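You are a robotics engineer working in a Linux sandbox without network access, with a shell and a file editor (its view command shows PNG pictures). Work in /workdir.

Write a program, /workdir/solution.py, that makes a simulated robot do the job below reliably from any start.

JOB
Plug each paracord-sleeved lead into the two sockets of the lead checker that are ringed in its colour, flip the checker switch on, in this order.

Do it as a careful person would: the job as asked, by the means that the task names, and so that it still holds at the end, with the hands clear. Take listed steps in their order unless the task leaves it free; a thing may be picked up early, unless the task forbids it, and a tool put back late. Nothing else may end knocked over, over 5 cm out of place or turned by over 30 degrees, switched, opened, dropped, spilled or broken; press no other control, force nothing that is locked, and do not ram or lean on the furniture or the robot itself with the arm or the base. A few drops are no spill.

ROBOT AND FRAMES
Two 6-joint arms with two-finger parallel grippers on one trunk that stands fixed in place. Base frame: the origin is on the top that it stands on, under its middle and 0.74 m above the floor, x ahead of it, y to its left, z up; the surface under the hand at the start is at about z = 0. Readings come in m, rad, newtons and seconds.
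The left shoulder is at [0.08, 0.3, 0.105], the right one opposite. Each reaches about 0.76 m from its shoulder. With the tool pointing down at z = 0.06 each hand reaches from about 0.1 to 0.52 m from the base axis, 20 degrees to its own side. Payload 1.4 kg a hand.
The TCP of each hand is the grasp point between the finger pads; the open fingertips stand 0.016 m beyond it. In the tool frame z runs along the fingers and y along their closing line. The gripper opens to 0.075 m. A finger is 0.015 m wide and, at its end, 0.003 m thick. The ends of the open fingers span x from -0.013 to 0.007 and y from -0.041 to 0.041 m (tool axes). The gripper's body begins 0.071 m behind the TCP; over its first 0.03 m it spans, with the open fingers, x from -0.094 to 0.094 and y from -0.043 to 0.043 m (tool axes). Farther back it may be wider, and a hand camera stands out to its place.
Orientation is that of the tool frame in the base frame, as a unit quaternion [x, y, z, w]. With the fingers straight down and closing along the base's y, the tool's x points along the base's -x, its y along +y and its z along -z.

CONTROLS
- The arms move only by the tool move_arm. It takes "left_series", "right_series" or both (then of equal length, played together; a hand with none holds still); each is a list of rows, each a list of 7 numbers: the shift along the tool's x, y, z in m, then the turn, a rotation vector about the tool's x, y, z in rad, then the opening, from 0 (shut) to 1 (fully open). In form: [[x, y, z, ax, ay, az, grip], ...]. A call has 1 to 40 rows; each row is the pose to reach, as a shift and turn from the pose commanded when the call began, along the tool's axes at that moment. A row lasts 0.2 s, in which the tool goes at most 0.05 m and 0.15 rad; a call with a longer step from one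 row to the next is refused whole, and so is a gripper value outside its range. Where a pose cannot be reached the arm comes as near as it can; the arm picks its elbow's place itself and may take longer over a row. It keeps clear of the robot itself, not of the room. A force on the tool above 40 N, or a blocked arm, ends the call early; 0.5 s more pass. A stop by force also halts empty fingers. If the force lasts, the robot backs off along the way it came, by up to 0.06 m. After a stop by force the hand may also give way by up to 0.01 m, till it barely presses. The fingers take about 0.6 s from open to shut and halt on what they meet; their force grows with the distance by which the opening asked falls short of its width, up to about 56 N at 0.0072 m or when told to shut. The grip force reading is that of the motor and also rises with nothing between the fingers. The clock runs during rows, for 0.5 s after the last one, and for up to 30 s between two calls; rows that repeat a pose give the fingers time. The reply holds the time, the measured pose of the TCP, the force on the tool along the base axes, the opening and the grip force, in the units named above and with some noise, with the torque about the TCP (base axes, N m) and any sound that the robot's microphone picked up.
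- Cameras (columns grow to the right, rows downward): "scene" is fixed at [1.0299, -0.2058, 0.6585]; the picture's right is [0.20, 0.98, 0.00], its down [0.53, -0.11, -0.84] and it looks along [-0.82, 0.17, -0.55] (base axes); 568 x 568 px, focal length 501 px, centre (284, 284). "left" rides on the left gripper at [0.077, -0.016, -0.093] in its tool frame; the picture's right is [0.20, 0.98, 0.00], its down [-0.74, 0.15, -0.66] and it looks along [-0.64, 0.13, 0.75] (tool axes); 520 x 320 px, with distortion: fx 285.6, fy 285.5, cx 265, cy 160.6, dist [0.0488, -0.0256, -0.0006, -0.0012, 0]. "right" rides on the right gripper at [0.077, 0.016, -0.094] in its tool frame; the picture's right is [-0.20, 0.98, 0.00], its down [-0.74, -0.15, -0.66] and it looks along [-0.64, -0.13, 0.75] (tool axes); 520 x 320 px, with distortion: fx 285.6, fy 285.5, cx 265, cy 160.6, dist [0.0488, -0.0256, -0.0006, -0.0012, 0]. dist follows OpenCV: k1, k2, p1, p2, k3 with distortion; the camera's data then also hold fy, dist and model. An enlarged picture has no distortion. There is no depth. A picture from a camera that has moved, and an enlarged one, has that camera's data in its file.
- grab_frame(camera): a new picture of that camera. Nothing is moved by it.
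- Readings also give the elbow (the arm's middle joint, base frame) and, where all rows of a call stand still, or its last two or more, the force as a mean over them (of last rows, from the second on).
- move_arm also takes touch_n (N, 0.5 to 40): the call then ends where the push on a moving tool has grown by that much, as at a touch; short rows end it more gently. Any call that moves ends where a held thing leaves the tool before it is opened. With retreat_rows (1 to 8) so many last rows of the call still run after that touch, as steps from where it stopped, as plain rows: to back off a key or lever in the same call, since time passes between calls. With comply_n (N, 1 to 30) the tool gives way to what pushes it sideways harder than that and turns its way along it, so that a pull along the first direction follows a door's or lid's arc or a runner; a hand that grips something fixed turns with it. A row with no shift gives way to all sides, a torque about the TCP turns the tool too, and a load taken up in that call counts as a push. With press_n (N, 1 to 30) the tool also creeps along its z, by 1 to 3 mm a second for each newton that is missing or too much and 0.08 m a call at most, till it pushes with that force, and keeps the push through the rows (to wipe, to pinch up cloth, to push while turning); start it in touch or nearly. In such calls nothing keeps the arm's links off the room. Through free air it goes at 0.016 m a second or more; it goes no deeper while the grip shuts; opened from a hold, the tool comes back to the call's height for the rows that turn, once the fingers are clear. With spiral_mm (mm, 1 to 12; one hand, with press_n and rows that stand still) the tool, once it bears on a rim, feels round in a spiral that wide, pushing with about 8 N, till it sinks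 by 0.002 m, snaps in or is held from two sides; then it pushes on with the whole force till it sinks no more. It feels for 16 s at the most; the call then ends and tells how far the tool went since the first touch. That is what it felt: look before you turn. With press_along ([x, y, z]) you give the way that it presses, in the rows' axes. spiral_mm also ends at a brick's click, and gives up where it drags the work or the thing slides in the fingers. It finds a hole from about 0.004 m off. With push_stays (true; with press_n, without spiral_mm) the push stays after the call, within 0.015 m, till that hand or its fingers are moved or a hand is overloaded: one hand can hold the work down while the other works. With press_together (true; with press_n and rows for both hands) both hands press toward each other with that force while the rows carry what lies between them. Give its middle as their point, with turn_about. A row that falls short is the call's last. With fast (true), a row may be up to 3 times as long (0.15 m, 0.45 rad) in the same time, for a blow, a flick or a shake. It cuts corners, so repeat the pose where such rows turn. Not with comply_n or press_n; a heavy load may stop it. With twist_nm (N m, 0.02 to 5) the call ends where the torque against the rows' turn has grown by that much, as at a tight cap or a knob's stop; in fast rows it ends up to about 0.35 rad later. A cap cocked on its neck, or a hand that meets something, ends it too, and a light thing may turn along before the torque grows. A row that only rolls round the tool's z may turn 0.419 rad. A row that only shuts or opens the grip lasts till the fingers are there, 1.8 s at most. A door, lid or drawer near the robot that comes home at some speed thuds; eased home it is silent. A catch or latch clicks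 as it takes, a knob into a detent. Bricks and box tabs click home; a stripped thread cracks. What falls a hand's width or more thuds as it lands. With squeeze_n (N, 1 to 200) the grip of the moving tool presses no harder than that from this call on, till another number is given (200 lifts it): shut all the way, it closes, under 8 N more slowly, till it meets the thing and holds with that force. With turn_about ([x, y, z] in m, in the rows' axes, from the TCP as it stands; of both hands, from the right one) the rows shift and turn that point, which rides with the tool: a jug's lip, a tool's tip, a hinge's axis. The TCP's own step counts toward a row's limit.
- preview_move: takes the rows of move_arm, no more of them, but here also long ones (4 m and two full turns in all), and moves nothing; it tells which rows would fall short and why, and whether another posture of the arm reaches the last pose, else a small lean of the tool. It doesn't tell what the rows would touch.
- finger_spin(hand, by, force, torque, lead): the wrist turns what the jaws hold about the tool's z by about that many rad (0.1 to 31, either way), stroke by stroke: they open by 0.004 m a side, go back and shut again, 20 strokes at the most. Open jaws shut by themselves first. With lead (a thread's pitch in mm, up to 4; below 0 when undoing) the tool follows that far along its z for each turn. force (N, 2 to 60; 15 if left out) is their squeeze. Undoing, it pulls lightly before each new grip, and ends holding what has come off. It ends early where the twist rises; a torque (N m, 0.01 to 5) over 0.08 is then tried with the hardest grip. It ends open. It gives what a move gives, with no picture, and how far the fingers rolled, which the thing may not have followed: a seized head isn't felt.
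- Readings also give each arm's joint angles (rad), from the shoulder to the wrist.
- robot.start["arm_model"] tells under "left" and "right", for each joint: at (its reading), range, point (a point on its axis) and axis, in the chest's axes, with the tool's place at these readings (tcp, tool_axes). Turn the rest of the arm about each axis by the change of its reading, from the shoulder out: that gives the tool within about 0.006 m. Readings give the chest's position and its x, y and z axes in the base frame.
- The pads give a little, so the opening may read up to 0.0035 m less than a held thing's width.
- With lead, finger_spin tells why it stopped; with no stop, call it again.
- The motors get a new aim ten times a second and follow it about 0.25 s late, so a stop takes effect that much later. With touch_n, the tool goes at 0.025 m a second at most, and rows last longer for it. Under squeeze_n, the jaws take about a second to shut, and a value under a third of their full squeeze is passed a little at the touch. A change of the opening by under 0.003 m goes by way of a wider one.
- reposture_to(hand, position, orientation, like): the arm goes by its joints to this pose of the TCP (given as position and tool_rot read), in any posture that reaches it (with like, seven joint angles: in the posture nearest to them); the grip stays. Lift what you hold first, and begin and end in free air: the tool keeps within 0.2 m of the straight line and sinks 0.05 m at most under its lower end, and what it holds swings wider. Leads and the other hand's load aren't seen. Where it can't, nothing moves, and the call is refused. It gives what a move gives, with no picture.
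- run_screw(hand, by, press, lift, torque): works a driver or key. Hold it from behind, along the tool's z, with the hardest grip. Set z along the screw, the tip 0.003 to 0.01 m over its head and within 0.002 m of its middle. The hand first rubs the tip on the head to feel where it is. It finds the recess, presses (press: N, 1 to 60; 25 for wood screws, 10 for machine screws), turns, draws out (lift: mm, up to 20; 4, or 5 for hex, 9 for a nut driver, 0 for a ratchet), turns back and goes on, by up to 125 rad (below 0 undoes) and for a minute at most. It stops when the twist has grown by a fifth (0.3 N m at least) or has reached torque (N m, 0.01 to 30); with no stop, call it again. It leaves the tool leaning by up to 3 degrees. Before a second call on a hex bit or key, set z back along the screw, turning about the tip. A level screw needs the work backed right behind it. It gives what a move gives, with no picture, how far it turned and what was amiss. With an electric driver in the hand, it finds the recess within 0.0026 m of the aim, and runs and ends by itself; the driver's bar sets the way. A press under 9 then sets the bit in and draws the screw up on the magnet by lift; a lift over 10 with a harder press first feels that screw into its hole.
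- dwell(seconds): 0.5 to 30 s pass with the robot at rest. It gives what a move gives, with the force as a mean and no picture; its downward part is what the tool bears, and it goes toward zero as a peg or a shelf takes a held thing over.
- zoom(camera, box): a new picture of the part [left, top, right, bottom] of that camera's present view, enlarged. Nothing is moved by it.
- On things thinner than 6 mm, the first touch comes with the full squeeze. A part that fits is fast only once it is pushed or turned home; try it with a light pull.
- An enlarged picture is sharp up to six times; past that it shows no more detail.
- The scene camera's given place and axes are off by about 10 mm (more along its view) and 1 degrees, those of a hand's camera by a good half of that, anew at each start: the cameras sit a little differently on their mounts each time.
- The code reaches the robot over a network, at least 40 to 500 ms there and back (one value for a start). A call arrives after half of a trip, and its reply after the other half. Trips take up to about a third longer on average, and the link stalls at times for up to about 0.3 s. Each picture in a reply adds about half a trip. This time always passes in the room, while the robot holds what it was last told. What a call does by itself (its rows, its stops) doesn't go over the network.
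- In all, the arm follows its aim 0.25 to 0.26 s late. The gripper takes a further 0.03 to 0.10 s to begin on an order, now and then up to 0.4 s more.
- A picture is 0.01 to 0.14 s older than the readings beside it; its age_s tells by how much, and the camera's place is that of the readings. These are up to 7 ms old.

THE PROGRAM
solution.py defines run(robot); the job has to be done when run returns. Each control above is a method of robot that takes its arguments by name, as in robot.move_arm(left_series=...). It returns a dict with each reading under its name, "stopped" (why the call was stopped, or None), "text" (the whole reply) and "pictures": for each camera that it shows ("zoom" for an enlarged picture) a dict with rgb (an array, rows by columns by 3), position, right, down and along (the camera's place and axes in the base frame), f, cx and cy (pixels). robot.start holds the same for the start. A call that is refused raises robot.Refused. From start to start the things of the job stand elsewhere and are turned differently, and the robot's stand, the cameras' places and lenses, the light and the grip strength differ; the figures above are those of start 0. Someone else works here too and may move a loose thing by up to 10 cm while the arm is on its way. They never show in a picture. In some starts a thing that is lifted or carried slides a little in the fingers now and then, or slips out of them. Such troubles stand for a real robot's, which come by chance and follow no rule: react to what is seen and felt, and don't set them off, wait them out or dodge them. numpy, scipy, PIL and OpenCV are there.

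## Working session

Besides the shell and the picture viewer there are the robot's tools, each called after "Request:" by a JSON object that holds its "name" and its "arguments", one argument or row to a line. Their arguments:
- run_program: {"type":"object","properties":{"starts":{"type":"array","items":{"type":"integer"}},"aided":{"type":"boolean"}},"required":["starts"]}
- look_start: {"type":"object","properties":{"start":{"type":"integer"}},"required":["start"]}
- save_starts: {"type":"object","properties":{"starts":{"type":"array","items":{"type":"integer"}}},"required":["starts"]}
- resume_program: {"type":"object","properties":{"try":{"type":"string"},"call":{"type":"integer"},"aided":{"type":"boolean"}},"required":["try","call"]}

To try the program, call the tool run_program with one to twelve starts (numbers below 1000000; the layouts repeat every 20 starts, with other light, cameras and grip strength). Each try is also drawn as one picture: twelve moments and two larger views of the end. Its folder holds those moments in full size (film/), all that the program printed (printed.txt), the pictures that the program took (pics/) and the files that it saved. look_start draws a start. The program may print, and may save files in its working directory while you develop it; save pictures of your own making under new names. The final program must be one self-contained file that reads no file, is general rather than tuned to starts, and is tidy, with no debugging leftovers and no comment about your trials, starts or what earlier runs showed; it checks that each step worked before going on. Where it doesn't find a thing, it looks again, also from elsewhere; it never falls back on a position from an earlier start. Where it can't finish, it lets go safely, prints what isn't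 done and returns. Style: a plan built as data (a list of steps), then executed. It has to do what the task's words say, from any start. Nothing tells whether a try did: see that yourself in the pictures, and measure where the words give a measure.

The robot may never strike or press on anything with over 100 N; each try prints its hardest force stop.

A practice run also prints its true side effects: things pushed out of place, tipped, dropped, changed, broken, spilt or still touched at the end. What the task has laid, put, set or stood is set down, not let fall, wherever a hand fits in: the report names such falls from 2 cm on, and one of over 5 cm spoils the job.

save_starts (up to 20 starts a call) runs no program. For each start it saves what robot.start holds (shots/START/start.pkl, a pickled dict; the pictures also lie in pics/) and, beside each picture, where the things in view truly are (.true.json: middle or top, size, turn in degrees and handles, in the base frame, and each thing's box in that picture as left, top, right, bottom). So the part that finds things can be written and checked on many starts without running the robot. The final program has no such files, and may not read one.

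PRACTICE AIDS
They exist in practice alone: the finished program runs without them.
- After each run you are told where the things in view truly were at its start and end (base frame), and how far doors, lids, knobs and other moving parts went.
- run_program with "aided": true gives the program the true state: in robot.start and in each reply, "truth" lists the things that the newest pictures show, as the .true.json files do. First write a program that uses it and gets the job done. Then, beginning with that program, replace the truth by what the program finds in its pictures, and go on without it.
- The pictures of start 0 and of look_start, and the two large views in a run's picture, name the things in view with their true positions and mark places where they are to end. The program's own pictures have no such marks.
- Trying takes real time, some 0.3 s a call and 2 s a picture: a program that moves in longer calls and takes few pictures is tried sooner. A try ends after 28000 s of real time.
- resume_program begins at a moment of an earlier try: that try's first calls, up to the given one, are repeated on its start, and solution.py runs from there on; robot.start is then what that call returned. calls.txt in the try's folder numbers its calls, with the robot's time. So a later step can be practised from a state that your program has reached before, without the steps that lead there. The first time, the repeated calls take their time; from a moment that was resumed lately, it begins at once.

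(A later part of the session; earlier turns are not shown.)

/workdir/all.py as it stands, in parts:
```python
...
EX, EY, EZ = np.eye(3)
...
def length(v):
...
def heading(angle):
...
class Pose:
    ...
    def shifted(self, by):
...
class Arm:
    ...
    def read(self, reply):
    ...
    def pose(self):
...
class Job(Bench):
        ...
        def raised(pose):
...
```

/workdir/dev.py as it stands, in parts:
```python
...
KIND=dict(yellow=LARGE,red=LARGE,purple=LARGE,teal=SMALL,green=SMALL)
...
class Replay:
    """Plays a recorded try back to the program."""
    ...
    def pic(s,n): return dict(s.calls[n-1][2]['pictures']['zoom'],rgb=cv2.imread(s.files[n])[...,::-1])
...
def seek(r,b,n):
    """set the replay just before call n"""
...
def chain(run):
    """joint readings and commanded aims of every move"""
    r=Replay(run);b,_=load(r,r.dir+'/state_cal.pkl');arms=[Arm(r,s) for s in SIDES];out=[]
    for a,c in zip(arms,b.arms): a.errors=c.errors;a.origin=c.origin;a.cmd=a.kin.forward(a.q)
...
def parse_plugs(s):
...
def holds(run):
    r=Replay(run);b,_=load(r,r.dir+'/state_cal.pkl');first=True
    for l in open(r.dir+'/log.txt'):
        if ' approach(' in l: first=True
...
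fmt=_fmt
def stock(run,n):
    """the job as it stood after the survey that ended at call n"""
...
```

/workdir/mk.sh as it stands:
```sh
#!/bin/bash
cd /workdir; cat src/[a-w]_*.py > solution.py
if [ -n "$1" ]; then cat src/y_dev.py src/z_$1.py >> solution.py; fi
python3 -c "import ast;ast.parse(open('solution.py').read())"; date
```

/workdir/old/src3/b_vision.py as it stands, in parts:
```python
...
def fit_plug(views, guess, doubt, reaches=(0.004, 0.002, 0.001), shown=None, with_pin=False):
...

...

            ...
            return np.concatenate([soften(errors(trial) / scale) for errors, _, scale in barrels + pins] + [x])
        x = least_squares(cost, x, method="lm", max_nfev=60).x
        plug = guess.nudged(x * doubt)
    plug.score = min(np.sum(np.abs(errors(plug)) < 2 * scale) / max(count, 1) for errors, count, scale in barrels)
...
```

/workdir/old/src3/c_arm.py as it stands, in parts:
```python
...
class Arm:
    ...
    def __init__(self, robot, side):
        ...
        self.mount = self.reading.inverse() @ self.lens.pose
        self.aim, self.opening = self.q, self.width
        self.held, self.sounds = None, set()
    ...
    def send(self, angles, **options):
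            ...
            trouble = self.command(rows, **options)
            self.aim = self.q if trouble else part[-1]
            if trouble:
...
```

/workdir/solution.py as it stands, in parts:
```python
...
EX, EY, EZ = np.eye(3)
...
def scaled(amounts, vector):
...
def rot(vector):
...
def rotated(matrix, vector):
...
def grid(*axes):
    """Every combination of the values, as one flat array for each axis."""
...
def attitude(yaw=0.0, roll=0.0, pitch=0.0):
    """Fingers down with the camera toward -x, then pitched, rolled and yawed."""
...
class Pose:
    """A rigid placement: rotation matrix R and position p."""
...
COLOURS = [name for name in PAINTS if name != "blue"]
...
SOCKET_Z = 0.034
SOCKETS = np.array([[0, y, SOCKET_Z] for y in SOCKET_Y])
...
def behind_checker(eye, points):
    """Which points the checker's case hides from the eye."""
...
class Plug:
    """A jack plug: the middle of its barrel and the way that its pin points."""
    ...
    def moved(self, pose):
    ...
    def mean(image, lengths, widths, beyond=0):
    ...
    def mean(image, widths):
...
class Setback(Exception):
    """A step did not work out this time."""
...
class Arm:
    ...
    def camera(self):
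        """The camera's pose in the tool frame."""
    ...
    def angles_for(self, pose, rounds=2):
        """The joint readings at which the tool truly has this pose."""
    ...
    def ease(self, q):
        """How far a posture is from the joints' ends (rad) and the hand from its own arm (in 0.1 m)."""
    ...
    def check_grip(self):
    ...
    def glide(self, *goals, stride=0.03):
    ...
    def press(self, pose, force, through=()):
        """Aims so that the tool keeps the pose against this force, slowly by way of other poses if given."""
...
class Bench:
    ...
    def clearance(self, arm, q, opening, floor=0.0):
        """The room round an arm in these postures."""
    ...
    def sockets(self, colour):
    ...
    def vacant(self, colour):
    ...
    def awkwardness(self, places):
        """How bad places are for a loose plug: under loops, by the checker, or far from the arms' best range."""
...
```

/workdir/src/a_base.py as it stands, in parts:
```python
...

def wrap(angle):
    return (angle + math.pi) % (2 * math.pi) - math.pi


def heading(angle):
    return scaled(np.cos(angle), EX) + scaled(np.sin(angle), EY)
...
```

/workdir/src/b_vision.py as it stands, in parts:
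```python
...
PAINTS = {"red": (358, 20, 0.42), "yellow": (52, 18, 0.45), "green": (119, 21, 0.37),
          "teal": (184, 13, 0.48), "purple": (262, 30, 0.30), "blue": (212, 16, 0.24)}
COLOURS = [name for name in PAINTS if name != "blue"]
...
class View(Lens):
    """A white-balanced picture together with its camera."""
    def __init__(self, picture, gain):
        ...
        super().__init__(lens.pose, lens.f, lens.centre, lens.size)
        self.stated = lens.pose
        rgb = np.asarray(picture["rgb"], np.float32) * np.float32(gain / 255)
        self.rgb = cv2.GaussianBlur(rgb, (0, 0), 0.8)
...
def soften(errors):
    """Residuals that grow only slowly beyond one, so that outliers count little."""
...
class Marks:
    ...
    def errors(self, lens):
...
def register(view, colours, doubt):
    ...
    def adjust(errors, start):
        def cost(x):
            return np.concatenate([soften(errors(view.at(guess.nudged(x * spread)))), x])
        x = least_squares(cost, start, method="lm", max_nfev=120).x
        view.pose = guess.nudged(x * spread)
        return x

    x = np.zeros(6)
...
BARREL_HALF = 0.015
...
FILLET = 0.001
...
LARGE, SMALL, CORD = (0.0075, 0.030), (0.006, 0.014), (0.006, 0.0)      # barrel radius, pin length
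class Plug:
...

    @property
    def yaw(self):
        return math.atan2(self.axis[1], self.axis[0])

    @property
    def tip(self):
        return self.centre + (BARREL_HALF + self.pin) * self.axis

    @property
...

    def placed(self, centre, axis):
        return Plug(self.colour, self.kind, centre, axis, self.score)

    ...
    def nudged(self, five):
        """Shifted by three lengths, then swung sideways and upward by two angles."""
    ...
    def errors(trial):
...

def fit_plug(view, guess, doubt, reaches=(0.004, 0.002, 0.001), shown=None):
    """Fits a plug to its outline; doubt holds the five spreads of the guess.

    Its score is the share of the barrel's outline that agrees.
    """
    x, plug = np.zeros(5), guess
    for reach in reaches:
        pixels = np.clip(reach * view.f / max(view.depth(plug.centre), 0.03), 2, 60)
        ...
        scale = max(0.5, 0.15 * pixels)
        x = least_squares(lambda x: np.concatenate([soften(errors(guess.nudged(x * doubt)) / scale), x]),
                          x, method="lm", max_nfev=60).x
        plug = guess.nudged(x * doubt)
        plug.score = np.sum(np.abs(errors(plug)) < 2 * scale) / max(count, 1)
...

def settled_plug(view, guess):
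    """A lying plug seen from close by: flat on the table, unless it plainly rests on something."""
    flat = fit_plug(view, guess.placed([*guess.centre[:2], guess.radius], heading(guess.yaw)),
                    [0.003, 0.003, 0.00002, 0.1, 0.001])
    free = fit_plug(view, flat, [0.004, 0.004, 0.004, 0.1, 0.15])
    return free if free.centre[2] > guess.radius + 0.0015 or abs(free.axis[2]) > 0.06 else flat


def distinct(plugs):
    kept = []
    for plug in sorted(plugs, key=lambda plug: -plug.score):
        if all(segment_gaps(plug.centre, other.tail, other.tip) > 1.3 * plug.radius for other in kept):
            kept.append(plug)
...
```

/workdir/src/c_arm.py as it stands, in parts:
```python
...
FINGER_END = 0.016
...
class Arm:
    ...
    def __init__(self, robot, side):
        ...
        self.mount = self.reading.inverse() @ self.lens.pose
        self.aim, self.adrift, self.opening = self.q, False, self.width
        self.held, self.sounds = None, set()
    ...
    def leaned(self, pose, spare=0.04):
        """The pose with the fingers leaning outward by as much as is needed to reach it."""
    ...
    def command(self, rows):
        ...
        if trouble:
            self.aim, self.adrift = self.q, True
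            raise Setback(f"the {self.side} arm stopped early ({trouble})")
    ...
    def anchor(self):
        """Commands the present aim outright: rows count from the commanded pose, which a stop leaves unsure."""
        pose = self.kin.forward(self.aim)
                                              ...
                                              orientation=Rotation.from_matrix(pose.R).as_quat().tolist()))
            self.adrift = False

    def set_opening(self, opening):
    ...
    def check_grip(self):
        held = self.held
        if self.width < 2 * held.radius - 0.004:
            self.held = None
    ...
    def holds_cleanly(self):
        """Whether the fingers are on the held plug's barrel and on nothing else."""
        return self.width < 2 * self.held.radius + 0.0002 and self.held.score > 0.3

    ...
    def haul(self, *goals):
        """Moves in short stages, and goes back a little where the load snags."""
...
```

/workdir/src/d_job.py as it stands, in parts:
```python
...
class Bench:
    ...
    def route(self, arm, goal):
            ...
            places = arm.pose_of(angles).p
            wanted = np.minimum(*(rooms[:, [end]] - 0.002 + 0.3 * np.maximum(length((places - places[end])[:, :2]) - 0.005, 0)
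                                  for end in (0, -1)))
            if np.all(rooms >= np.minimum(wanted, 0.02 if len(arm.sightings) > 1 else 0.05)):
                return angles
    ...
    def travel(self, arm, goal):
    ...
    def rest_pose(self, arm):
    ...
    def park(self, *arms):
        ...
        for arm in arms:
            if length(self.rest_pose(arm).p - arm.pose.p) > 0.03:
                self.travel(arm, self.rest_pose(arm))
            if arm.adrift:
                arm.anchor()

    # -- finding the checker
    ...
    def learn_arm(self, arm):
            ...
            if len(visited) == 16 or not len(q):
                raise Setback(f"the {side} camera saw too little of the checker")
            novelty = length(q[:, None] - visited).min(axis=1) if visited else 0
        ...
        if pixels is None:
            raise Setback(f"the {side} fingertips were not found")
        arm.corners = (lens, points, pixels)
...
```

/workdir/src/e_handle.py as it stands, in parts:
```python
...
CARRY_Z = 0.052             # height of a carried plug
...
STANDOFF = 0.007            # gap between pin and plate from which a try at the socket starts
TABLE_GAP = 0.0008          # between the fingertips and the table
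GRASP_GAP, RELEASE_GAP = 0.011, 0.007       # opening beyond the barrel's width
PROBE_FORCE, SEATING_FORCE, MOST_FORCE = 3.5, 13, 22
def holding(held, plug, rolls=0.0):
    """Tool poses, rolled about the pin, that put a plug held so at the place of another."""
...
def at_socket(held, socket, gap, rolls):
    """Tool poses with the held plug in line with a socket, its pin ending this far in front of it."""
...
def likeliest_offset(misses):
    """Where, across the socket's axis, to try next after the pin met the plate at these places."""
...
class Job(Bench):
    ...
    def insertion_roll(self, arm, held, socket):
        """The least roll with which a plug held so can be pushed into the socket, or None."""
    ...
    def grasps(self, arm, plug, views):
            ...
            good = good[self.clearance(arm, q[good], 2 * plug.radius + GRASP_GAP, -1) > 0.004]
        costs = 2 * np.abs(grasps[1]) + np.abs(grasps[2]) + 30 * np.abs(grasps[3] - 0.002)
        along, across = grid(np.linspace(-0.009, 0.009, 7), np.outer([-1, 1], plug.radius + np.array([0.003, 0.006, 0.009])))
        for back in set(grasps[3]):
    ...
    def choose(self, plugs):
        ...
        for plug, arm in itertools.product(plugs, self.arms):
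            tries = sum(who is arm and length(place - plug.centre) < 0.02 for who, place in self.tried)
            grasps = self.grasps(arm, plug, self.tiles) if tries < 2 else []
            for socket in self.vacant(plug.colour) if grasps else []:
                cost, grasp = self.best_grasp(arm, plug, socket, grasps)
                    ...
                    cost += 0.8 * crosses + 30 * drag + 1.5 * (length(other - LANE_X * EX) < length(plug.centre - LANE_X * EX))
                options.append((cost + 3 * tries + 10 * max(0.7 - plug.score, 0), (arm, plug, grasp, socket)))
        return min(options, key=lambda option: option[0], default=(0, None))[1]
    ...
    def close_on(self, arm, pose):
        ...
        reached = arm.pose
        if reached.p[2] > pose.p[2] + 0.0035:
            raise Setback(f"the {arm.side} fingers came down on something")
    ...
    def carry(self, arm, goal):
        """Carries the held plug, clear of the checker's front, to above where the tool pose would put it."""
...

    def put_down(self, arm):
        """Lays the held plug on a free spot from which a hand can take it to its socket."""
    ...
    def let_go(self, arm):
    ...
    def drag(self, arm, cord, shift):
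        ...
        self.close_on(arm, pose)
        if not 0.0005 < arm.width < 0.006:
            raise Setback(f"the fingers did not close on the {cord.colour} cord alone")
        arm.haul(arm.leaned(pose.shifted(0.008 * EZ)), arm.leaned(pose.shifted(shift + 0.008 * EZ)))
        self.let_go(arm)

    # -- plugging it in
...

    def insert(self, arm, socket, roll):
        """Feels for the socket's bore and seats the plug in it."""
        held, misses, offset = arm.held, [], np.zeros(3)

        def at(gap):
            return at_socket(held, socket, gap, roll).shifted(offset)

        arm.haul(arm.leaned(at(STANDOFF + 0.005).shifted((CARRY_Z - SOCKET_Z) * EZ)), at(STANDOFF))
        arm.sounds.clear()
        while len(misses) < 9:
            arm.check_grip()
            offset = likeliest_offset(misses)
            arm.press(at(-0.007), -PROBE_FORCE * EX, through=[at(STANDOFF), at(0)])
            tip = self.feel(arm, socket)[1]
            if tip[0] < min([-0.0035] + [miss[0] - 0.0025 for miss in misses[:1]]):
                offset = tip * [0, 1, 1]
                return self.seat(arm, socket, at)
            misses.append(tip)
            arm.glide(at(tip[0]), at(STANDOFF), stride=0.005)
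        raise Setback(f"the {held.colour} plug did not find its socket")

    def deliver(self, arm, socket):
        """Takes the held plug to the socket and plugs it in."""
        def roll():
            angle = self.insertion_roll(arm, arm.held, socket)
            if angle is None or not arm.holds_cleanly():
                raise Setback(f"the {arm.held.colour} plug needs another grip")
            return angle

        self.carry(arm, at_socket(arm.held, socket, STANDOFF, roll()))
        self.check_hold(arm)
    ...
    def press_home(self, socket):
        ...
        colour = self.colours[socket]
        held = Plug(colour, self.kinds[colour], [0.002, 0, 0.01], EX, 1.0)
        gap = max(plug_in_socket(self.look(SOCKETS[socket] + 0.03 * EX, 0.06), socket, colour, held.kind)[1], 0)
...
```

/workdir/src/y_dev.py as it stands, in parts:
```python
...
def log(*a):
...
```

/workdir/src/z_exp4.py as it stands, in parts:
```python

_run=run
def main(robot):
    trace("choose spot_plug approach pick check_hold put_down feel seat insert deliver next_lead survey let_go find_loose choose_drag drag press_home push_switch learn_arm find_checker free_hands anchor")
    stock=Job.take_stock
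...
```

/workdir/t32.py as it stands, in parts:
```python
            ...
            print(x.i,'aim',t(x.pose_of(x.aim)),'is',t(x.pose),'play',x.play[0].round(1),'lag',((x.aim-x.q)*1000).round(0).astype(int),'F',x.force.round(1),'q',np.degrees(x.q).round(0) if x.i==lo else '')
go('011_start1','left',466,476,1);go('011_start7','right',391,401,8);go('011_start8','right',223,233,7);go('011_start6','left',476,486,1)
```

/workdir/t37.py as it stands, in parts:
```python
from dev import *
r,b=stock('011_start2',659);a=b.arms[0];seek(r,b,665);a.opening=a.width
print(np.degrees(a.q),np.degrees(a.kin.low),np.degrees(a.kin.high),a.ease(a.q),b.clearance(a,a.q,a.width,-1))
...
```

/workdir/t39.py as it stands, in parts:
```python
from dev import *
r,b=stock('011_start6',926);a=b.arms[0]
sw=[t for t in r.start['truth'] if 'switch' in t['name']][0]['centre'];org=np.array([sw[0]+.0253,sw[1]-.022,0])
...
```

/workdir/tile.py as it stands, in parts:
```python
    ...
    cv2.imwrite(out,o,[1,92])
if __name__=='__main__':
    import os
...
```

```bash
cd /workdir && cp -r src old/src5 && python3 - <<'E'
import re
p='src/b_vision.py';s=open(p).read()
s=s.replace('"teal": (184, 13, 0.48)','"teal": (184, 13, 0.35)')
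s=s.replace('''    def placed(self, centre, axis):
''','''    @property
    def underside(self):
        """The height of the barrel's lowest point."""
        slope = abs(self.axis[2])
        return self.centre[2] - FILLET - (BARREL_HALF - FILLET) * slope - (self.radius - FILLET) * math.sqrt(1 - slope ** 2)

    def placed(self, centre, axis):
''')
s=s.replace('''def fit_plug(view, guess, doubt, reaches=(0.004, 0.002, 0.001), shown=None):
    """Fits a plug to its outline; doubt holds the five spreads of the guess.
''','''def fit_plug(view, guess, doubt, reaches=(0.004, 0.002, 0.001), shown=None, misfit=lambda plug: 0):
    """Fits a plug to its outline; doubt holds the five spreads of the guess, misfit is a further error term.
''')
s=s.replace('''    x, plug = np.zeros(5), guess
    for reach''','''    def cost(x):
        trial = guess.nudged(x * doubt)
        return np.concatenate([soften(errors(trial) / scale), x, [misfit(trial)]])

    x, plug = np.zeros(5), guess
    for reach''')
s=s.replace('''        x = least_squares(lambda x: np.concatenate([soften(errors(guess.nudged(x * doubt)) / scale), x]),
                          x, method="lm", max_nfev=60).x
''','''        x = least_squares(cost, x, method="lm", max_nfev=60).x
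''')
open(p,'w').write(s)
E
cat > t41.py <<'E'
from dev import *
def spots(run):
    r=Replay(run);ch=chain(run);b,_=load(r,r.dir+'/state_cal.pkl')
    sw=[t for t in r.start['truth'] if 'switch' in t['name']][0]['centre'];org=np.array([sw[0]+.0253,sw[1]-.022,0])
    for l in open(r.dir+'/log.txt'):
        m=re.match(r'\d+-(\d+) t\d+ spot_plug\((.)',l)
        if m:
            n=int(m[1]);a=b.arms['LR'.index(m[2])];x=[x for x in ch if x.i<n and x.side==a.side][-1]
            v=View(r.pic(n),a.gain);v.pose=x.pose@a.camera;p=parse_plugs(l)[-1]
            T=min([np.array(t['centre'])-org for t in r.calls[n-1][2]['truth'] if t['name']==p.colour+' plug'],key=lambda c:length(c-p.centre))
            yield n,v,p,T
if __name__=='__main__':
  for run in ('011_start6','011_start2','011_start1'):
    for n,v,p,T in spots(run):
        if abs(p.axis[2])<0.01 and p.score>0.7 or n>1100: continue
        flat=fit_plug(v,p.placed([*p.centre[:2],p.radius],heading(p.yaw)),[0.003,0.003,0.00002,0.1,0.001])
        o=f'{n} Tz {T[2]*1000:.0f}'
        for q in (flat,fit_plug(v,flat,[.004,.004,.004,.1,.15]),fit_plug(v,flat,[.004,.004,.004,.1,.2],misfit=lambda p:p.underside/0.0002)):
            o+=f' | err {((q.centre+q.axis*(q.pin-0.01)/2-T)*1000).round(1)} up {np.degrees(q.axis[2]):.0f} u {q.underside*1000:.1f} s {q.score:.2f}'
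        print(re.sub(' +',' ',o))
E
python3 t41.py
```

```text
516 Tz 9 | err [ 2. -2.4 -3. ] up -0 u -0.0 s 0.79 | err [ 1.8 -2.1 -3.8] up -17 u -4.1 s 0.99 | err [ 1.3 -1.7 -1.9] up -6 u -0.2 s 0.87
518 Tz 9 | err [ 2.3 -2.1 -3. ] up -0 u -0.0 s 0.75 | err [ 1.9 -1.6 -3.3] up -17 u -3.6 s 1.00 | err [ 1.6 -1.4 -1.9] up -6 u -0.2 s 0.84
520 Tz 9 | err [ 3.6 -3.5 -3. ] up -0 u 0.0 s 0.53 | err [ 1.6 -1.6 -0.3] up -4 u 1.9 s 0.79 | err [ 0.6 -0.5 -0.1] up -15 u 0.0 s 0.83
522 Tz 9 | err [ 1.2 -1.6 -3. ] up -0 u -0.0 s 0.78 | err [ 0.5 -1. -2.2] up -14 u -1.9 s 0.99 | err [ 0.4 -1. -1.6] up -8 u -0.2 s 0.95
524 Tz 9 | err [ 1.6 -1.8 -3. ] up -0 u -0.0 s 0.76 | err [ 1. -1.2 -2.3] up -14 u -2.2 s 1.00 | err [ 0.8 -1.1 -1.6] up -8 u -0.2 s 0.95
526 Tz 9 | err [ 2.8 -3. -3. ] up -0 u 0.0 s 0.63 | err [ 1.4 -1.7 -2.4] up -21 u -3.4 s 0.96 | err [ 1.3 -1.7 -1.3] up -8 u 0.0 s 0.82
598 Tz 9 | err [-0.5 0.3 -3. ] up -0 u -0.0 s 0.72 | err [-0.6 -0.2 -1.7] up -12 u -1.1 s 0.93 | err [-0.9 -0.4 -0.8] up -12 u -0.2 s 0.92
600 Tz 9 | err [ 0.4 -2. -3. ] up -0 u 0.0 s 0.78 | err [-0.3 -1.2 -1.8] up -15 u -1.8 s 1.00 | err [-0.4 -1.3 -1.4] up -9 u -0.2 s 0.96
602 Tz 9 | err [ 1.2 -3.3 -3. ] up -0 u 0.0 s 0.54 | err [-0.1 -1.8 -1.8] up -23 u -3.3 s 0.96 | err [-0.7 -1.3 -0.5] up -13 u -0.0 s 0.83
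664 Tz 9 | err [-0.1 -3.3 -3. ] up -0 u -0.0 s 0.79 | err [-0.1 -3.3 -4.5] up -17 u -4.9 s 1.00 | err [-0.2 -2.8 -2.4] up -3 u -0.1 s 0.89
666 Tz 9 | err [ 0.2 -2.6 -3. ] up -0 u -0.0 s 0.78 | err [ 0. -1.8 -2.4] up -14 u -2.2 s 0.97 | err [-0. -1.7 -1.6] up -8 u -0.2 s 0.95
668 Tz 9 | err [ 0.4 -3.7 -3. ] up -0 u 0.0 s 0.57 | err [ 0.1 -1.7 -1.8] up -22 u -3.0 s 1.00 | err [-0. -1.4 -0.8] up -11 u -0.1 s 0.86
728 Tz 9 | err [ 0.6 -3.1 -3. ] up -0 u -0.0 s 0.78 | err [ 0.5 -2.9 -4. ] up -17 u -4.3 s 0.97 | err [ 0.3 -2. -1.8] up -7 u -0.2 s 0.87
730 Tz 9 | err [ 1.2 -2.2 -3. ] up -0 u -0.0 s 0.74 | err [ 1.1 -1.7 -3.3] up -16 u -3.5 s 1.00 | err [ 0.8 -1.2 -1.8] up -7 u -0.2 s 0.89
732 Tz 9 | err [ 1.7 -3.7 -3. ] up -0 u 0.0 s 0.64 | err [ 1. -2. -2.4] up -21 u -3.5 s 1.00 | err [ 0.8 -1.9 -1.3] up -9 u -0.1 s 0.83
794 Tz 9 | err [ 0.3 -3.3 -3. ] up -0 u -0.0 s 0.75 | err [ 0.2 -3.1 -4. ] up -17 u -4.3 s 0.97 | err [-0.1 -2.4 -1.9] up -6 u -0.2 s 0.87
796 Tz 9 | err [ 0.6 -2.4 -3. ] up -0 u -0.0 s 0.74 | err [ 0.1 -1.6 -2.7] up -17 u -3.0 s 1.00 | err [-0.1 -1.3 -1.5] up -8 u -0.2 s 0.91
798 Tz 9 | err [ 1.4 -4. -3. ] up -0 u 0.0 s 0.53 | err [-0.7 -0.5 0. ] up -15 u 0.1 s 0.84 | err [-0.8 -0.5 -0. ] up -15 u -0.0 s 0.83
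800 Tz 9 | err [-0.1 -2. -3. ] up -0 u -0.0 s 0.79 | err [-0.6 -1.3 -2.1] up -13 u -1.7 s 0.99 | err [-0.7 -1.3 -1.5] up -8 u -0.2 s 0.96
802 Tz 9 | err [ 1.1 -3.6 -3. ] up -0 u 0.0 s 0.54 | err [-0.9 -0.4 -0.2] up -15 u -0.1 s 0.84 | err [-0.9 -0.3 -0.2] up -14 u -0.0 s 0.84
863 Tz 9 | err [ 1.7 -2.4 -3. ] up -0 u -0.0 s 0.75 | err [ 1.4 -1.9 -3.1] up -16 u -3.3 s 1.00 | err [ 1. -1.5 -1.7] up -7 u -0.2 s 0.91
865 Tz 9 | err [ 1.4 -1.3 -3. ] up -0 u -0.0 s 0.79 | err [ 0.9 -0.8 -2.4] up -13 u -2.0 s 0.99 | err [ 0.9 -0.8 -1.8] up -7 u -0.2 s 0.96
867 Tz 9 | err [ 2.6 -2.2 -3. ] up -0 u 0.0 s 0.61 | err [ 1.3 -0.6 -1.6] up -21 u -2.6 s 0.97 | err [ 0.8 -0.2 -0.5] up -13 u -0.1 s 0.84
928 Tz 9 | err [-0.2 -3.1 -3. ] up -0 u -0.0 s 0.78 | err [-0.1 -2.9 -4.1] up -17 u -4.4 s 0.96 | err [-0.3 -2. -1.9] up -6 u -0.2 s 0.83
930 Tz 9 | err [-0.1 -1.6 -3. ] up -0 u -0.0 s 0.75 | err [-0.1 -1. -3.2] up -16 u -3.3 s 0.99 | err [-0.2 -0.5 -1.7] up -7 u -0.2 s 0.89
932 Tz 9 | err [ 0.1 -3.2 -3. ] up -0 u 0.0 s 0.59 | err [-0.1 -1.3 -2.1] up -21 u -3.1 s 0.97 | err [-0.3 -0.7 -0.8] up -12 u -0.1 s 0.84
952 Tz 9 | err [ 0. -3.5 -3. ] up -0 u -0.0 s 0.79 | err [ 0.1 -3.9 -5.1] up -17 u -5.5 s 0.93 | err [-0. -3.2 -2.6] up -2 u -0.1 s 0.87
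954 Tz 9 | err [ 0.3 -2.3 -3. ] up -0 u -0.0 s 0.75 | err [ 0.1 -1.3 -1.9] up -13 u -1.6 s 0.99 | err [ 0.1 -1.2 -1.4] up -9 u -0.3 s 0.96
956 Tz 9 | err [ 0.3 -3.8 -3. ] up -0 u 0.0 s 0.57 | err [-0. -0.6 -0.9] up -15 u -0.8 s 0.83 | err [-0.1 -0.3 -0.4] up -13 u -0.1 s 0.82
1018 Tz 9 | err [ 1.1 -2.4 -3. ] up -0 u -0.0 s 0.78 | err [ 1. -2. -3.7] up -16 u -3.8 s 1.00 | err [ 0.7 -1.5 -1.9] up -6 u -0.2 s 0.89
1020 Tz 9 | err [ 0.9 -1.1 -3. ] up -0 u -0.0 s 0.79 | err [ 0.5 -0.5 -2.3] up -13 u -2.0 s 1.00 | err [ 0.4 -0.5 -1.7] up -7 u -0.2 s 0.96
1022 Tz 9 | err [ 2.7 -3.5 -3. ] up -0 u 0.0 s 0.59 | err [ 0.3 -0.1 0.1] up -14 u 0.4 s 0.82 | err [ 0.3 -0.2 -0.1] up -15 u 0.0 s 0.83
1083 Tz 9 | err [-0.3 -3.5 -3. ] up -0 u -0.0 s 0.75 | err [-0.3 -3.4 -4.3] up -18 u -4.9 s 0.97 | err [-0.4 -2.9 -2.3] up -4 u -0.1 s 0.89
1085 Tz 9 | err [-0.6 -1.9 -3. ] up -0 u -0.0 s 0.78 | err [-0.7 -1.2 -2.4] up -13 u -2.0 s 0.97 | err [-0.8 -1.1 -1.7] up -8 u -0.2 s 0.97
1087 Tz 9 | err [ 0.4 -3.6 -3. ] up -0 u 0.0 s 0.58 | err [-0.1 -1.6 -1.1] up -6 u 0.7 s 0.84 | err [ 0. -1.8 -1.6] up -7 u 0.0 s 0.86
434 Tz 6 | err [ 0.3 0.4 -0. ] up -0 u -0.0 s 0.79 | err [ 2.3 1.5 -2.1] up 2 u -2.7 s 0.79 | err [ 0.5 0.5 -0.2] up 0 u -0.2 s 0.79
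444 Tz 6 | err [ 0.1 0.2 -0. ] up -0 u -0.0 s 0.82 | err [ 2.1 1.3 -2.2] up 2 u -2.7 s 0.82 | err [ 0.3 0.4 -0.2] up -0 u -0.2 s 0.82
473 Tz 7 | err [ 4.8 -4.9 -1. ] up -0 u 0.0 s 0.45 | err [ 4.2 -4.1 0.7] up -0 u 1.7 s 0.49 | err [ 4.1 -4.1 0. ] up -5 u 0.0 s 0.49
477 Tz 7 | err [ 0.7 -1.4 -1. ] up -0 u -0.0 s 0.75 | err [ 0.2 -0.7 0.3] up -3 u 0.8 s 0.82 | err [ 0.6 -1.2 -0.4] up -2 u 0.1 s 0.76
508 Tz 6 | err [0.6 0.7 0. ] up -0 u 0.0 s 0.74 | err [-0. -0.4 1.7] up -2 u 1.2 s 0.79 | err [0.5 0.4 0.5] up -1 u 0.2 s 0.75
529 Tz 7 | err [ 0.5 -1.1 -1. ] up -0 u -0.0 s 0.89 | err [ 0.4 -1. -1.4] up -4 u -1.2 s 0.91 | err [ 0.5 -0.7 -0.7] up -2 u -0.1 s 0.92
531 Tz 7 | err [ 0.6 -1.4 -1. ] up -0 u -0.0 s 0.78 | err [ 0.6 -0.6 -0.9] up -4 u -0.6 s 0.92 | err [ 0.6 -0.3 -0.4] up -3 u -0.1 s 0.92
594 Tz 8 | err [ 2.1 0.8 -2. ] up 0 u -0.0 s 0.82 | err [ 1.1 0.3 -1.9] up -21 u -4.0 s 0.97 | err [ 1.8 0.7 -1.3] up 3 u 0.0 s 0.79
596 Tz 8 | err [ 1.5 0.3 -2. ] up -0 u 0.0 s 0.67 | err [ 1. 0.3 -0.2] up -14 u -1.0 s 0.89 | err [0.5 0.1 0.4] up -13 u -0.1 s 0.89
598 Tz 8 | err [ 1.1 0.2 -2. ] up -0 u 0.0 s 0.58 | err [ 0.1 -0. 0.4] up -12 u 0.1 s 0.87 | err [ 0.1 -0. 0.4] up -12 u 0.0 s 0.87
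661 Tz 8 | err [ 1.7 0.3 -2. ] up -0 u -0.0 s 0.50 | err [-1.3 -0.6 1. ] up -6 u 1.7 s 0.62 | err [-0.6 -0.4 -0.3] up -8 u 0.0 s 0.63
663 Tz 8 | err [ 1.9 1. -2. ] up -0 u 0.0 s 0.58 | err [-0.4 0.4 0. ] up -5 u 1.0 s 0.67 | err [-0. 0.5 -0.7] up -6 u 0.0 s 0.67
316 Tz 8 | err [-0.9 0.6 -0.5] up 0 u -0.0 s 0.83 | err [ 0. -0.4 -4.3] up -11 u -4.5 s 0.70 | err [-0.8 0.5 -0.7] up 0 u -0.2 s 0.83
```

```bash
cd /workdir && cp old/src5/b_vision.py src/ && python3 - <<'E'
def edit(p,*pairs):
    s=open(p).read()
    for a,b in pairs:
        assert s.count(a)==1,(s.count(a),a)
        s=s.replace(a,b)
    open(p,'w').write(s)
open('ed.py','w').write('''def edit(p,*pairs):
    p='/workdir/src/'+p;s=open(p).read()
    for a,b in pairs:
        assert s.count(a)==1,(s.count(a),a)
        s=s.replace(a,b)
    open(p,'w').write(s)
def swap(p,name,new):
    """replace a whole def by name"""
    import ast
    p='/workdir/src/'+p;s=open(p).read();L=s.split('\\n')
    n=[x for x in ast.walk(ast.parse(s)) if isinstance(x,ast.FunctionDef) and x.name==name];assert len(n)==1,(name,len(n))
    L[n[0].lineno-1:n[0].end_lineno]=new.strip('\\n').split('\\n');open(p,'w').write('\\n'.join(L))
''')
from ed import *
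edit('b_vision.py',('"teal": (184, 13, 0.48)','"teal": (184, 13, 0.35)'))
swap('b_vision.py','settled_plug','''
def settled_plug(view, guess):
    """A lying plug seen from close by: flat on the table, unless it is plainly tilted or raised."""
    flat = fit_plug(view, guess.placed([*guess.centre[:2], guess.radius], heading(guess.yaw)),
                    [0.003, 0.003, 0.00002, 0.1, 0.001])
    free = fit_plug(view, flat, [0.004, 0.004, 0.004, 0.1, 0.15])
    if free.score < flat.score or free.centre[2] < guess.radius + 0.0015 and abs(free.axis[2]) < 0.06:
        return flat
    sunk = max(guess.radius + 0.7 * BARREL_HALF * abs(free.axis[2]) - free.centre[2], 0)
    sight = view.pose.p - free.centre
    return free.placed(free.centre + sunk * sight / sight[2], free.axis)
''')
edit('c_arm.py',
('self.aim, self.adrift, self.opening = self.q, False, self.width','self.aim, self.opening = self.q, self.width'),
('self.aim, self.adrift = self.q, True','self.aim = self.q'),
('''            self.adrift = False
''',''),
('which a stop leaves unsure.','which drifts over many calls.'),
('''        return self.width < 2 * self.held.radius + 0.0002 and self.held.score > 0.3''',
'''        held = self.held
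        return self.width < 2 * held.radius + 0.0002 and held.score > 0.3 and held.centre[2] < FINGER_END - 0.001'''))
edit('d_job.py',
('''            if length(self.rest_pose(arm).p - arm.pose.p) > 0.03:
                self.travel(arm, self.rest_pose(arm))
            if arm.adrift:
                arm.anchor()
''','''            if arm.pose.p[2] < 0.075:
                arm.haul(arm.leaned(arm.pose.shifted((0.11 - arm.pose.p[2]) * EZ)))
            if length(self.rest_pose(arm).p - arm.pose.p) > 0.03:
                self.travel(arm, self.rest_pose(arm))
                arm.anchor()
'''),
('''            wanted = np.minimum(*(rooms[:, [end]] - 0.002 + 0.3 * np.maximum(length((places - places[end])[:, :2]) - 0.005, 0)
                                  for end in (0, -1)))
''','''            least = np.minimum(rooms - 0.002, 0.6 * rooms)
            wanted = np.minimum(*(least[:, [end]] + 0.3 * np.maximum(length((places - places[end])[:, :2]) - 0.005, 0)
                                  for end in (0, -1)))
'''),
('f"the {side} camera saw','f"the {arm.side} camera saw'),('f"the {side} fingertips','f"the {arm.side} fingertips'))
E
python3 - <<'E'
import json,re
from dev import *
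r=Replay('011_start2');print(r.calls[423][2]['clock'],r.calls[424][2]['clock'],r.calls[424][2]['text'][-300:])
E
```

```text
616.4 617.2 t_gripper_width: 0.0161
right_finger_force: 0.0
right_joint angles: [-0.353, -0.468, 0.0, 1.887, 1.325, 1.546, 0.03]
right_elbow: [-0.0342, -0.2657, 0.3399]
chest position: [-0.0002, -0.0001, 0.1048]
chest axes: [[1.0, 0.0, 0.0], [0.0, 1.0, 0.0], [0.0, 0.0, 1.0]]
stops so far: 1, the hardest at 62 N
```

```bash
cd /workdir && python3 - <<'E'
from ed import *
swap('e_handle.py','insert','''
    def insert(self, arm, socket, roll):
        """Feels for the socket's bore and seats the plug in it."""
        held, misses, offset = arm.held, [], np.zeros(3)

        def at(gap):
            return at_socket(held, socket, gap, roll).shifted(offset)

        start = arm.leaned(at(STANDOFF + 0.008), 0.02)
        arm.haul(arm.leaned(start.shifted((CARRY_Z - SOCKET_Z) * EZ)), start)
        arm.glide(at(STANDOFF), stride=0.004)
        stray = (arm.pose(held.tip) - SOCKETS[socket]) * ACROSS      # by the joints' friction and the cord's pull
        arm.sounds.clear()
        while len(misses) < 10:
            arm.check_grip()
            wanted = likeliest_offset(misses)
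            offset = wanted - np.clip(stray, -0.008, 0.008)
            arm.press(at(-0.007), -PROBE_FORCE * EX, through=[at(STANDOFF), at(0)])
            touch = tip = self.feel(arm, socket)[1]
            if -ENTERED < tip[0] < -0.002:
                arm.press(at(-0.012), -PROBE_FORCE * EX)
                tip = self.feel(arm, socket)[1]
            if tip[0] < -ENTERED or misses and tip[0] < misses[0][0] - ENTERED:
                offset = tip * ACROSS
                return self.seat(arm, socket, at)
            misses.append(touch)
            stray += 0.7 * (touch - wanted) * ACROSS
            arm.glide(at(tip[0]), at(STANDOFF), stride=0.005)
        raise Setback(f"the {held.colour} plug did not find its socket")
''')
swap('e_handle.py','put_down','''
    def laying_pose(self, arm):
        """The tool pose that lays the held plug on a free spot from which a hand can take it to its socket."""
        held = arm.held
        here = held.moved(arm.pose)
        anchors = [SOCKETS[i] for i in self.sockets(held.colour) if i in self.occupied]
        xs, ys, swings = grid(np.arange(0.06, 0.29, 0.02), np.arange(-0.34, 0.35, 0.02), np.radians(np.arange(-120, 121, 20)))
        centres, axes = np.stack([xs, ys, np.full(len(xs), held.radius + 0.001)], axis=1), heading(math.pi + swings)
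        along, across, up = grid(np.linspace(-0.025, 0.025, 7), np.linspace(-0.02, 0.02, 7), [-0.004, 0.015])
        ground = centres[:, None] + scaled(along, axes[:, None]) + scaled(across, np.cross(EZ, axes)[:, None]) + scaled(up, EZ)
        clutter = sum(self.clutter(self.tiles, ground, colour).mean(axis=1) for colour in COLOURS if colour != held.colour)
        takers = [taker for taker in self.arms for socket in self.vacant(held.colour)
                  if self.insertion_roll(taker, held.placed(USUAL_HOLD, EX), socket) is not None]
        grasps = Pose(attitude(swings), centres + USUAL_HOLD[2] * EZ)
        handy = np.any([taker.ease(taker.angles_for(grasps, rounds=1)) > 0.1 for taker in takers], axis=0)
        costs = (15 * clutter + 2 * self.awkwardness(centres) - 4 * handy + 0.3 * swings ** 2 + 0.3 * length(axes - here.axis)
                 + 2 * length(centres - here.centre) + 0.2 * self.random.random(len(xs))
                 + sum(30 * np.maximum(length(centres - anchor) - 0.3, 0) for anchor in anchors))
        poses = Pose(rot(scaled(swings, EZ)) @ holding(held, held.placed(here.centre, -EX)).R, centres)
        poses = poses.shifted(-rotated(poses.R, held.centre))
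        q = arm.angles_for(poses, rounds=1)
        costs[(arm.ease(q) < 0.06) | (self.clearance(arm, q, 0.03, -1) < 0.02)] = math.inf
        if costs.min() == math.inf:
            raise Setback(f"there is no place to lay the {held.colour} plug")
        best = costs.argmin()
        return poses[best].shifted(max(TABLE_GAP - self.clearance(arm, q[best], arm.width), 0) * EZ)

    def put_down(self, arm):
        pose = self.laying_pose(arm)
        self.carry(arm, pose)
        arm.glide(pose, stride=0.008)
        self.let_go(arm)
''')
edit('e_handle.py',
('''TABLE_GAP = 0.0008 ''','''ENTERED = 0.0055            # a pin that reads this far past the plate is in the bore
ACROSS = EY + EZ            # keeps of a vector what lies across the sockets' axis
USUAL_HOLD = np.array([0.002, 0, 0.011])    # the middle of a held plug in the tool frame
TABLE_GAP = 0.0008 '''),
('[0.002, 0, 0.01], EX, 1.0)','USUAL_HOLD, EX, 1.0)'),
('pose.p[2] + 0.0035','pose.p[2] + 0.005'),
('''        costs = 2 * np.abs(grasps[1]) + np.abs(grasps[2]) + 30 * np.abs(grasps[3] - 0.002)
''','''        hidden = behind_checker(poses(arm.camera.p) + 0.01 * EZ, plug.centre + BARREL_HALF * plug.axis)
        costs = 2 * np.abs(grasps[1]) + np.abs(grasps[2]) + 30 * np.abs(grasps[3] - 0.002) + 2 * hidden
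'''),
('''            tries = sum(who is arm and length(place - plug.centre) < 0.02 for who, place in self.tried)
            grasps = self.grasps(arm, plug, self.tiles) if tries < 2 else []
''','''            places = [place for who, place in self.tried if who is arm]
            tries = sum(length(place - plug.centre) < 0.02 for place in places)
            grasps = self.grasps(arm, plug, self.tiles) if tries < 2 else []
'''),
('cost + 3 * tries + 10','cost + 2 * tries + len(places) + 10'),
('''        if not 0.0005 < arm.width < 0.006:
''','''        if not 0.0005 < arm.width < 0.0072:
'''),
('''        arm.haul(arm.leaned(pose.shifted(0.008 * EZ)), arm.leaned(pose.shifted(shift + 0.008 * EZ)))
        self.let_go(arm)
''','''        arm.haul(*(arm.leaned(pose.shifted(share * shift + 0.008 * EZ)) for share in (0, 1, 0.85)))
        arm.opening = 0.024
        self.let_go(arm)
'''))
edit('z_exp4.py',(' free_hands anchor',' free_hands laying_pose'))
E
cat > undef.py <<'E'
import symtable,builtins,sys,ast,re
src=open(sys.argv[1] if len(sys.argv)>1 else 'solution.py').read();top=symtable.symtable(src,'s','exec')
G={s.get_name() for s in top.get_symbols() if s.is_assigned() or s.is_imported() or s.is_namespace()};used=set()
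def walk(t):
    for s in t.get_symbols():
        if s.is_referenced() and s.is_global():
            used.add(s.get_name())
            if s.get_name() not in G and not hasattr(builtins,s.get_name()): print('UNDEFINED',s.get_name(),t.get_name(),t.get_lineno())
        if t.get_type()=='function' and s.is_local() and not s.is_referenced() and s.get_name()!='_' and not any(s.get_name() in [x.get_name() for x in c.get_symbols()] for c in t.get_children()): print('unused local',s.get_name(),t.get_name())
    for c in t.get_children(): walk(c)
walk(top);print('unused globals',G-used)
attrs={n.attr for n in ast.walk(ast.parse(src)) if isinstance(n,ast.Attribute) and isinstance(n.ctx,ast.Load)}
print('unused attrs',{n.attr for n in ast.walk(ast.parse(src)) if isinstance(n,ast.Attribute)}-attrs,[f.name for c in ast.walk(ast.parse(src)) if isinstance(c,ast.ClassDef) for f in c.body if isinstance(f,ast.FunctionDef) and f.name not in attrs and f.name[:2]!='__'])
E
./mk.sh; python3 undef.py
cat > t42.py <<'E'
from dev import *
for run,n,k,side,col in (('011_start6',450,495,0,'teal'),('011_start2',527,568,1,'teal'),('011_start2',267,310,0,'yellow'),('011_start7',367,410,1,'red'),('011_start8',199,242,1,'green')):
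    r,b=stock(run,n);seek(r,b,k);a=b.arms[side];a.held=Plug(col,KIND[col],USUAL_HOLD,EX);t=time.time()
    print(run,fmt(a.held.moved(b.laying_pose(a))),time.time()-t)
E
python3 t42.py
```

```text
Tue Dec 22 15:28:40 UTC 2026
unused local weights weight_torques
unused local self leads
unused local .0 genexpr
unused local .0 genexpr
unused local .0 genexpr
unused local .0 genexpr
unused local widths mean
unused local beyond mean
unused local .0 genexpr
unused local runs find_knob
unused local opening hand_balls
unused local x hand_balls
unused local .0 genexpr
unused local rows paced
unused local width finger_corners
unused local .0 genexpr
unused local middles apart
unused local coarse apart
unused local back route
unused local .0 genexpr
unused local self rest_pose
unused local .0 genexpr
unused local colour sockets
unused local .0 genexpr
unused local .0 genexpr
unused local places clutter
unused local colour clutter
unused local self sight_plugs
unused local .0 genexpr
unused local .0 genexpr
unused local .0 genexpr
unused local .0 genexpr
unused local .0 genexpr
unused local .0 genexpr
unused local .0 genexpr
unused local .0 genexpr
unused local self close_on
unused local self check_hold
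unused local grasps laying_pose
unused local .0 genexpr
unused local .0 genexpr
unused local self let_go
unused local costs choose_drag
unused local .0 genexpr
unused local .0 genexpr
unused local self feel
unused local .0 genexpr
unused local self unplugged
unused local .0 genexpr
unused local .0 genexpr
unused local .0 genexpr
unused local .0 genexpr
unused globals {'wrap', 'run'}
unused attrs {'stated'} []
011_start6 <teal c[140. 240.   7.] yaw -180.0 up 0.0 s0.00> 1.7677943706512451
011_start2 <teal c[ 140. -240.    7.] yaw -180.0 up 0.0 s0.00> 1.4488623142242432
011_start2 <yellow c[140.  220.    8.5] yaw -180.0 up 0.0 s0.00> 1.3469114303588867
011_start7 <red c[ 120.  -300.     8.5] yaw -180.0 up 0.0 s0.00> 1.5621559619903564
011_start8 <green c[100. 100.   7.] yaw -180.0 up 0.0 s0.00> 1.1989765167236328
```

```bash
cd /workdir && sed -i "/unused local/d" undef.py && python3 - <<'E'
from ed import *
edit('a_base.py',('''def wrap(angle):
    return (angle + math.pi) % (2 * math.pi) - math.pi


''',''))
edit('b_vision.py',('''        self.stated = lens.pose
''',''))
from dev import *
r,b=stock('011_start2',267);seek(r,b,310);a=b.arms[0];a.held=Plug('yellow',LARGE,USUAL_HOLD,EX);print(fmt(a.pose))
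for c in ([.08,-.14,.008],[.1,-.16,.008],[.12,-.18,.008],[.14,.22,.008]):
    c=np.array(c);P=holding(a.held,a.held.placed(c,-EX));q=a.angles_for(P);print(c,b.awkwardness(c),a.ease(q),b.clearance(a,q,0.03,-1))
E
```

```text
P[  52.1 -170.7   46.2]
[ 0.08 -0.14  0.01] 0.22884483409903894 -0.22792012534823058 0.03172240915909437
[ 0.1  -0.16  0.01] 0.11039168545038247 -0.2279292962800672 0.02444250129657591
[ 0.12 -0.18  0.01] 0.053486219758745686 -0.2279372269653832 0.0178096540368755
[0.14 0.22 0.01] 0.032322848286507354 0.37815955393767053 0.05424837571265741
```

```bash
cd /workdir && python3 - <<'E'
from ed import *
edit('e_handle.py',('''        poses = Pose(rot(scaled(swings, EZ)) @ holding(held, held.placed(here.centre, -EX)).R, centres)
        poses = poses.shifted(-rotated(poses.R, held.centre))
        q = arm.angles_for(poses, rounds=1)
        costs[(arm.ease(q) < 0.06) | (self.clearance(arm, q, 0.03, -1) < 0.02)] = math.inf
        if costs.min() == math.inf:
            raise Setback(f"there is no place to lay the {held.colour} plug")
        best = costs.argmin()
        return poses[best].shifted(max(TABLE_GAP - self.clearance(arm, q[best], arm.width), 0) * EZ)
''','''        level = rot(scaled(swings, EZ)) @ holding(held, held.placed(here.centre, -EX)).R
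        poses = arm.leaned(Pose(level, centres - rotated(level, held.centre)), 0.06)
        q, leans = arm.angles_for(poses, rounds=1), length((poses.R - level)[..., 2])
        costs += np.where((leans < 0.3) & (arm.ease(q) > 0.04) & (self.clearance(arm, q, 0.03, -1) > 0.015), 3 * leans, math.inf)
        if costs.min() == math.inf:
            raise Setback(f"there is no place to lay the {held.colour} plug")
        pose, q = poses[costs.argmin()], q[costs.argmin()]
        room = min(self.clearance(arm, q, arm.width) - TABLE_GAP, *(pose([held.tip, held.tail])[:, 2] - held.radius))
        return pose.shifted(-min(room, 0) * EZ)
'''))
E
python3 t42.py; ./mk.sh exp4
```

```text
011_start6 <teal c[140. 240.   7.] yaw -180.0 up 0.0 s0.00> 2.1055455207824707
011_start2 <teal c[ 140. -240.    7.] yaw -180.0 up 0.0 s0.00> 1.7974402904510498
011_start2 <yellow c[140.  220.    8.5] yaw -180.0 up 0.0 s0.00> 1.6827857494354248
011_start7 <red c[ 120.  -300.     8.5] yaw -180.0 up 0.0 s0.00> 1.825692892074585
011_start8 <green c[120.2 100.2   7. ] yaw 180.0 up -0.8 s0.00> 1.7479801177978516
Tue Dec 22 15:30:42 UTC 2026
```

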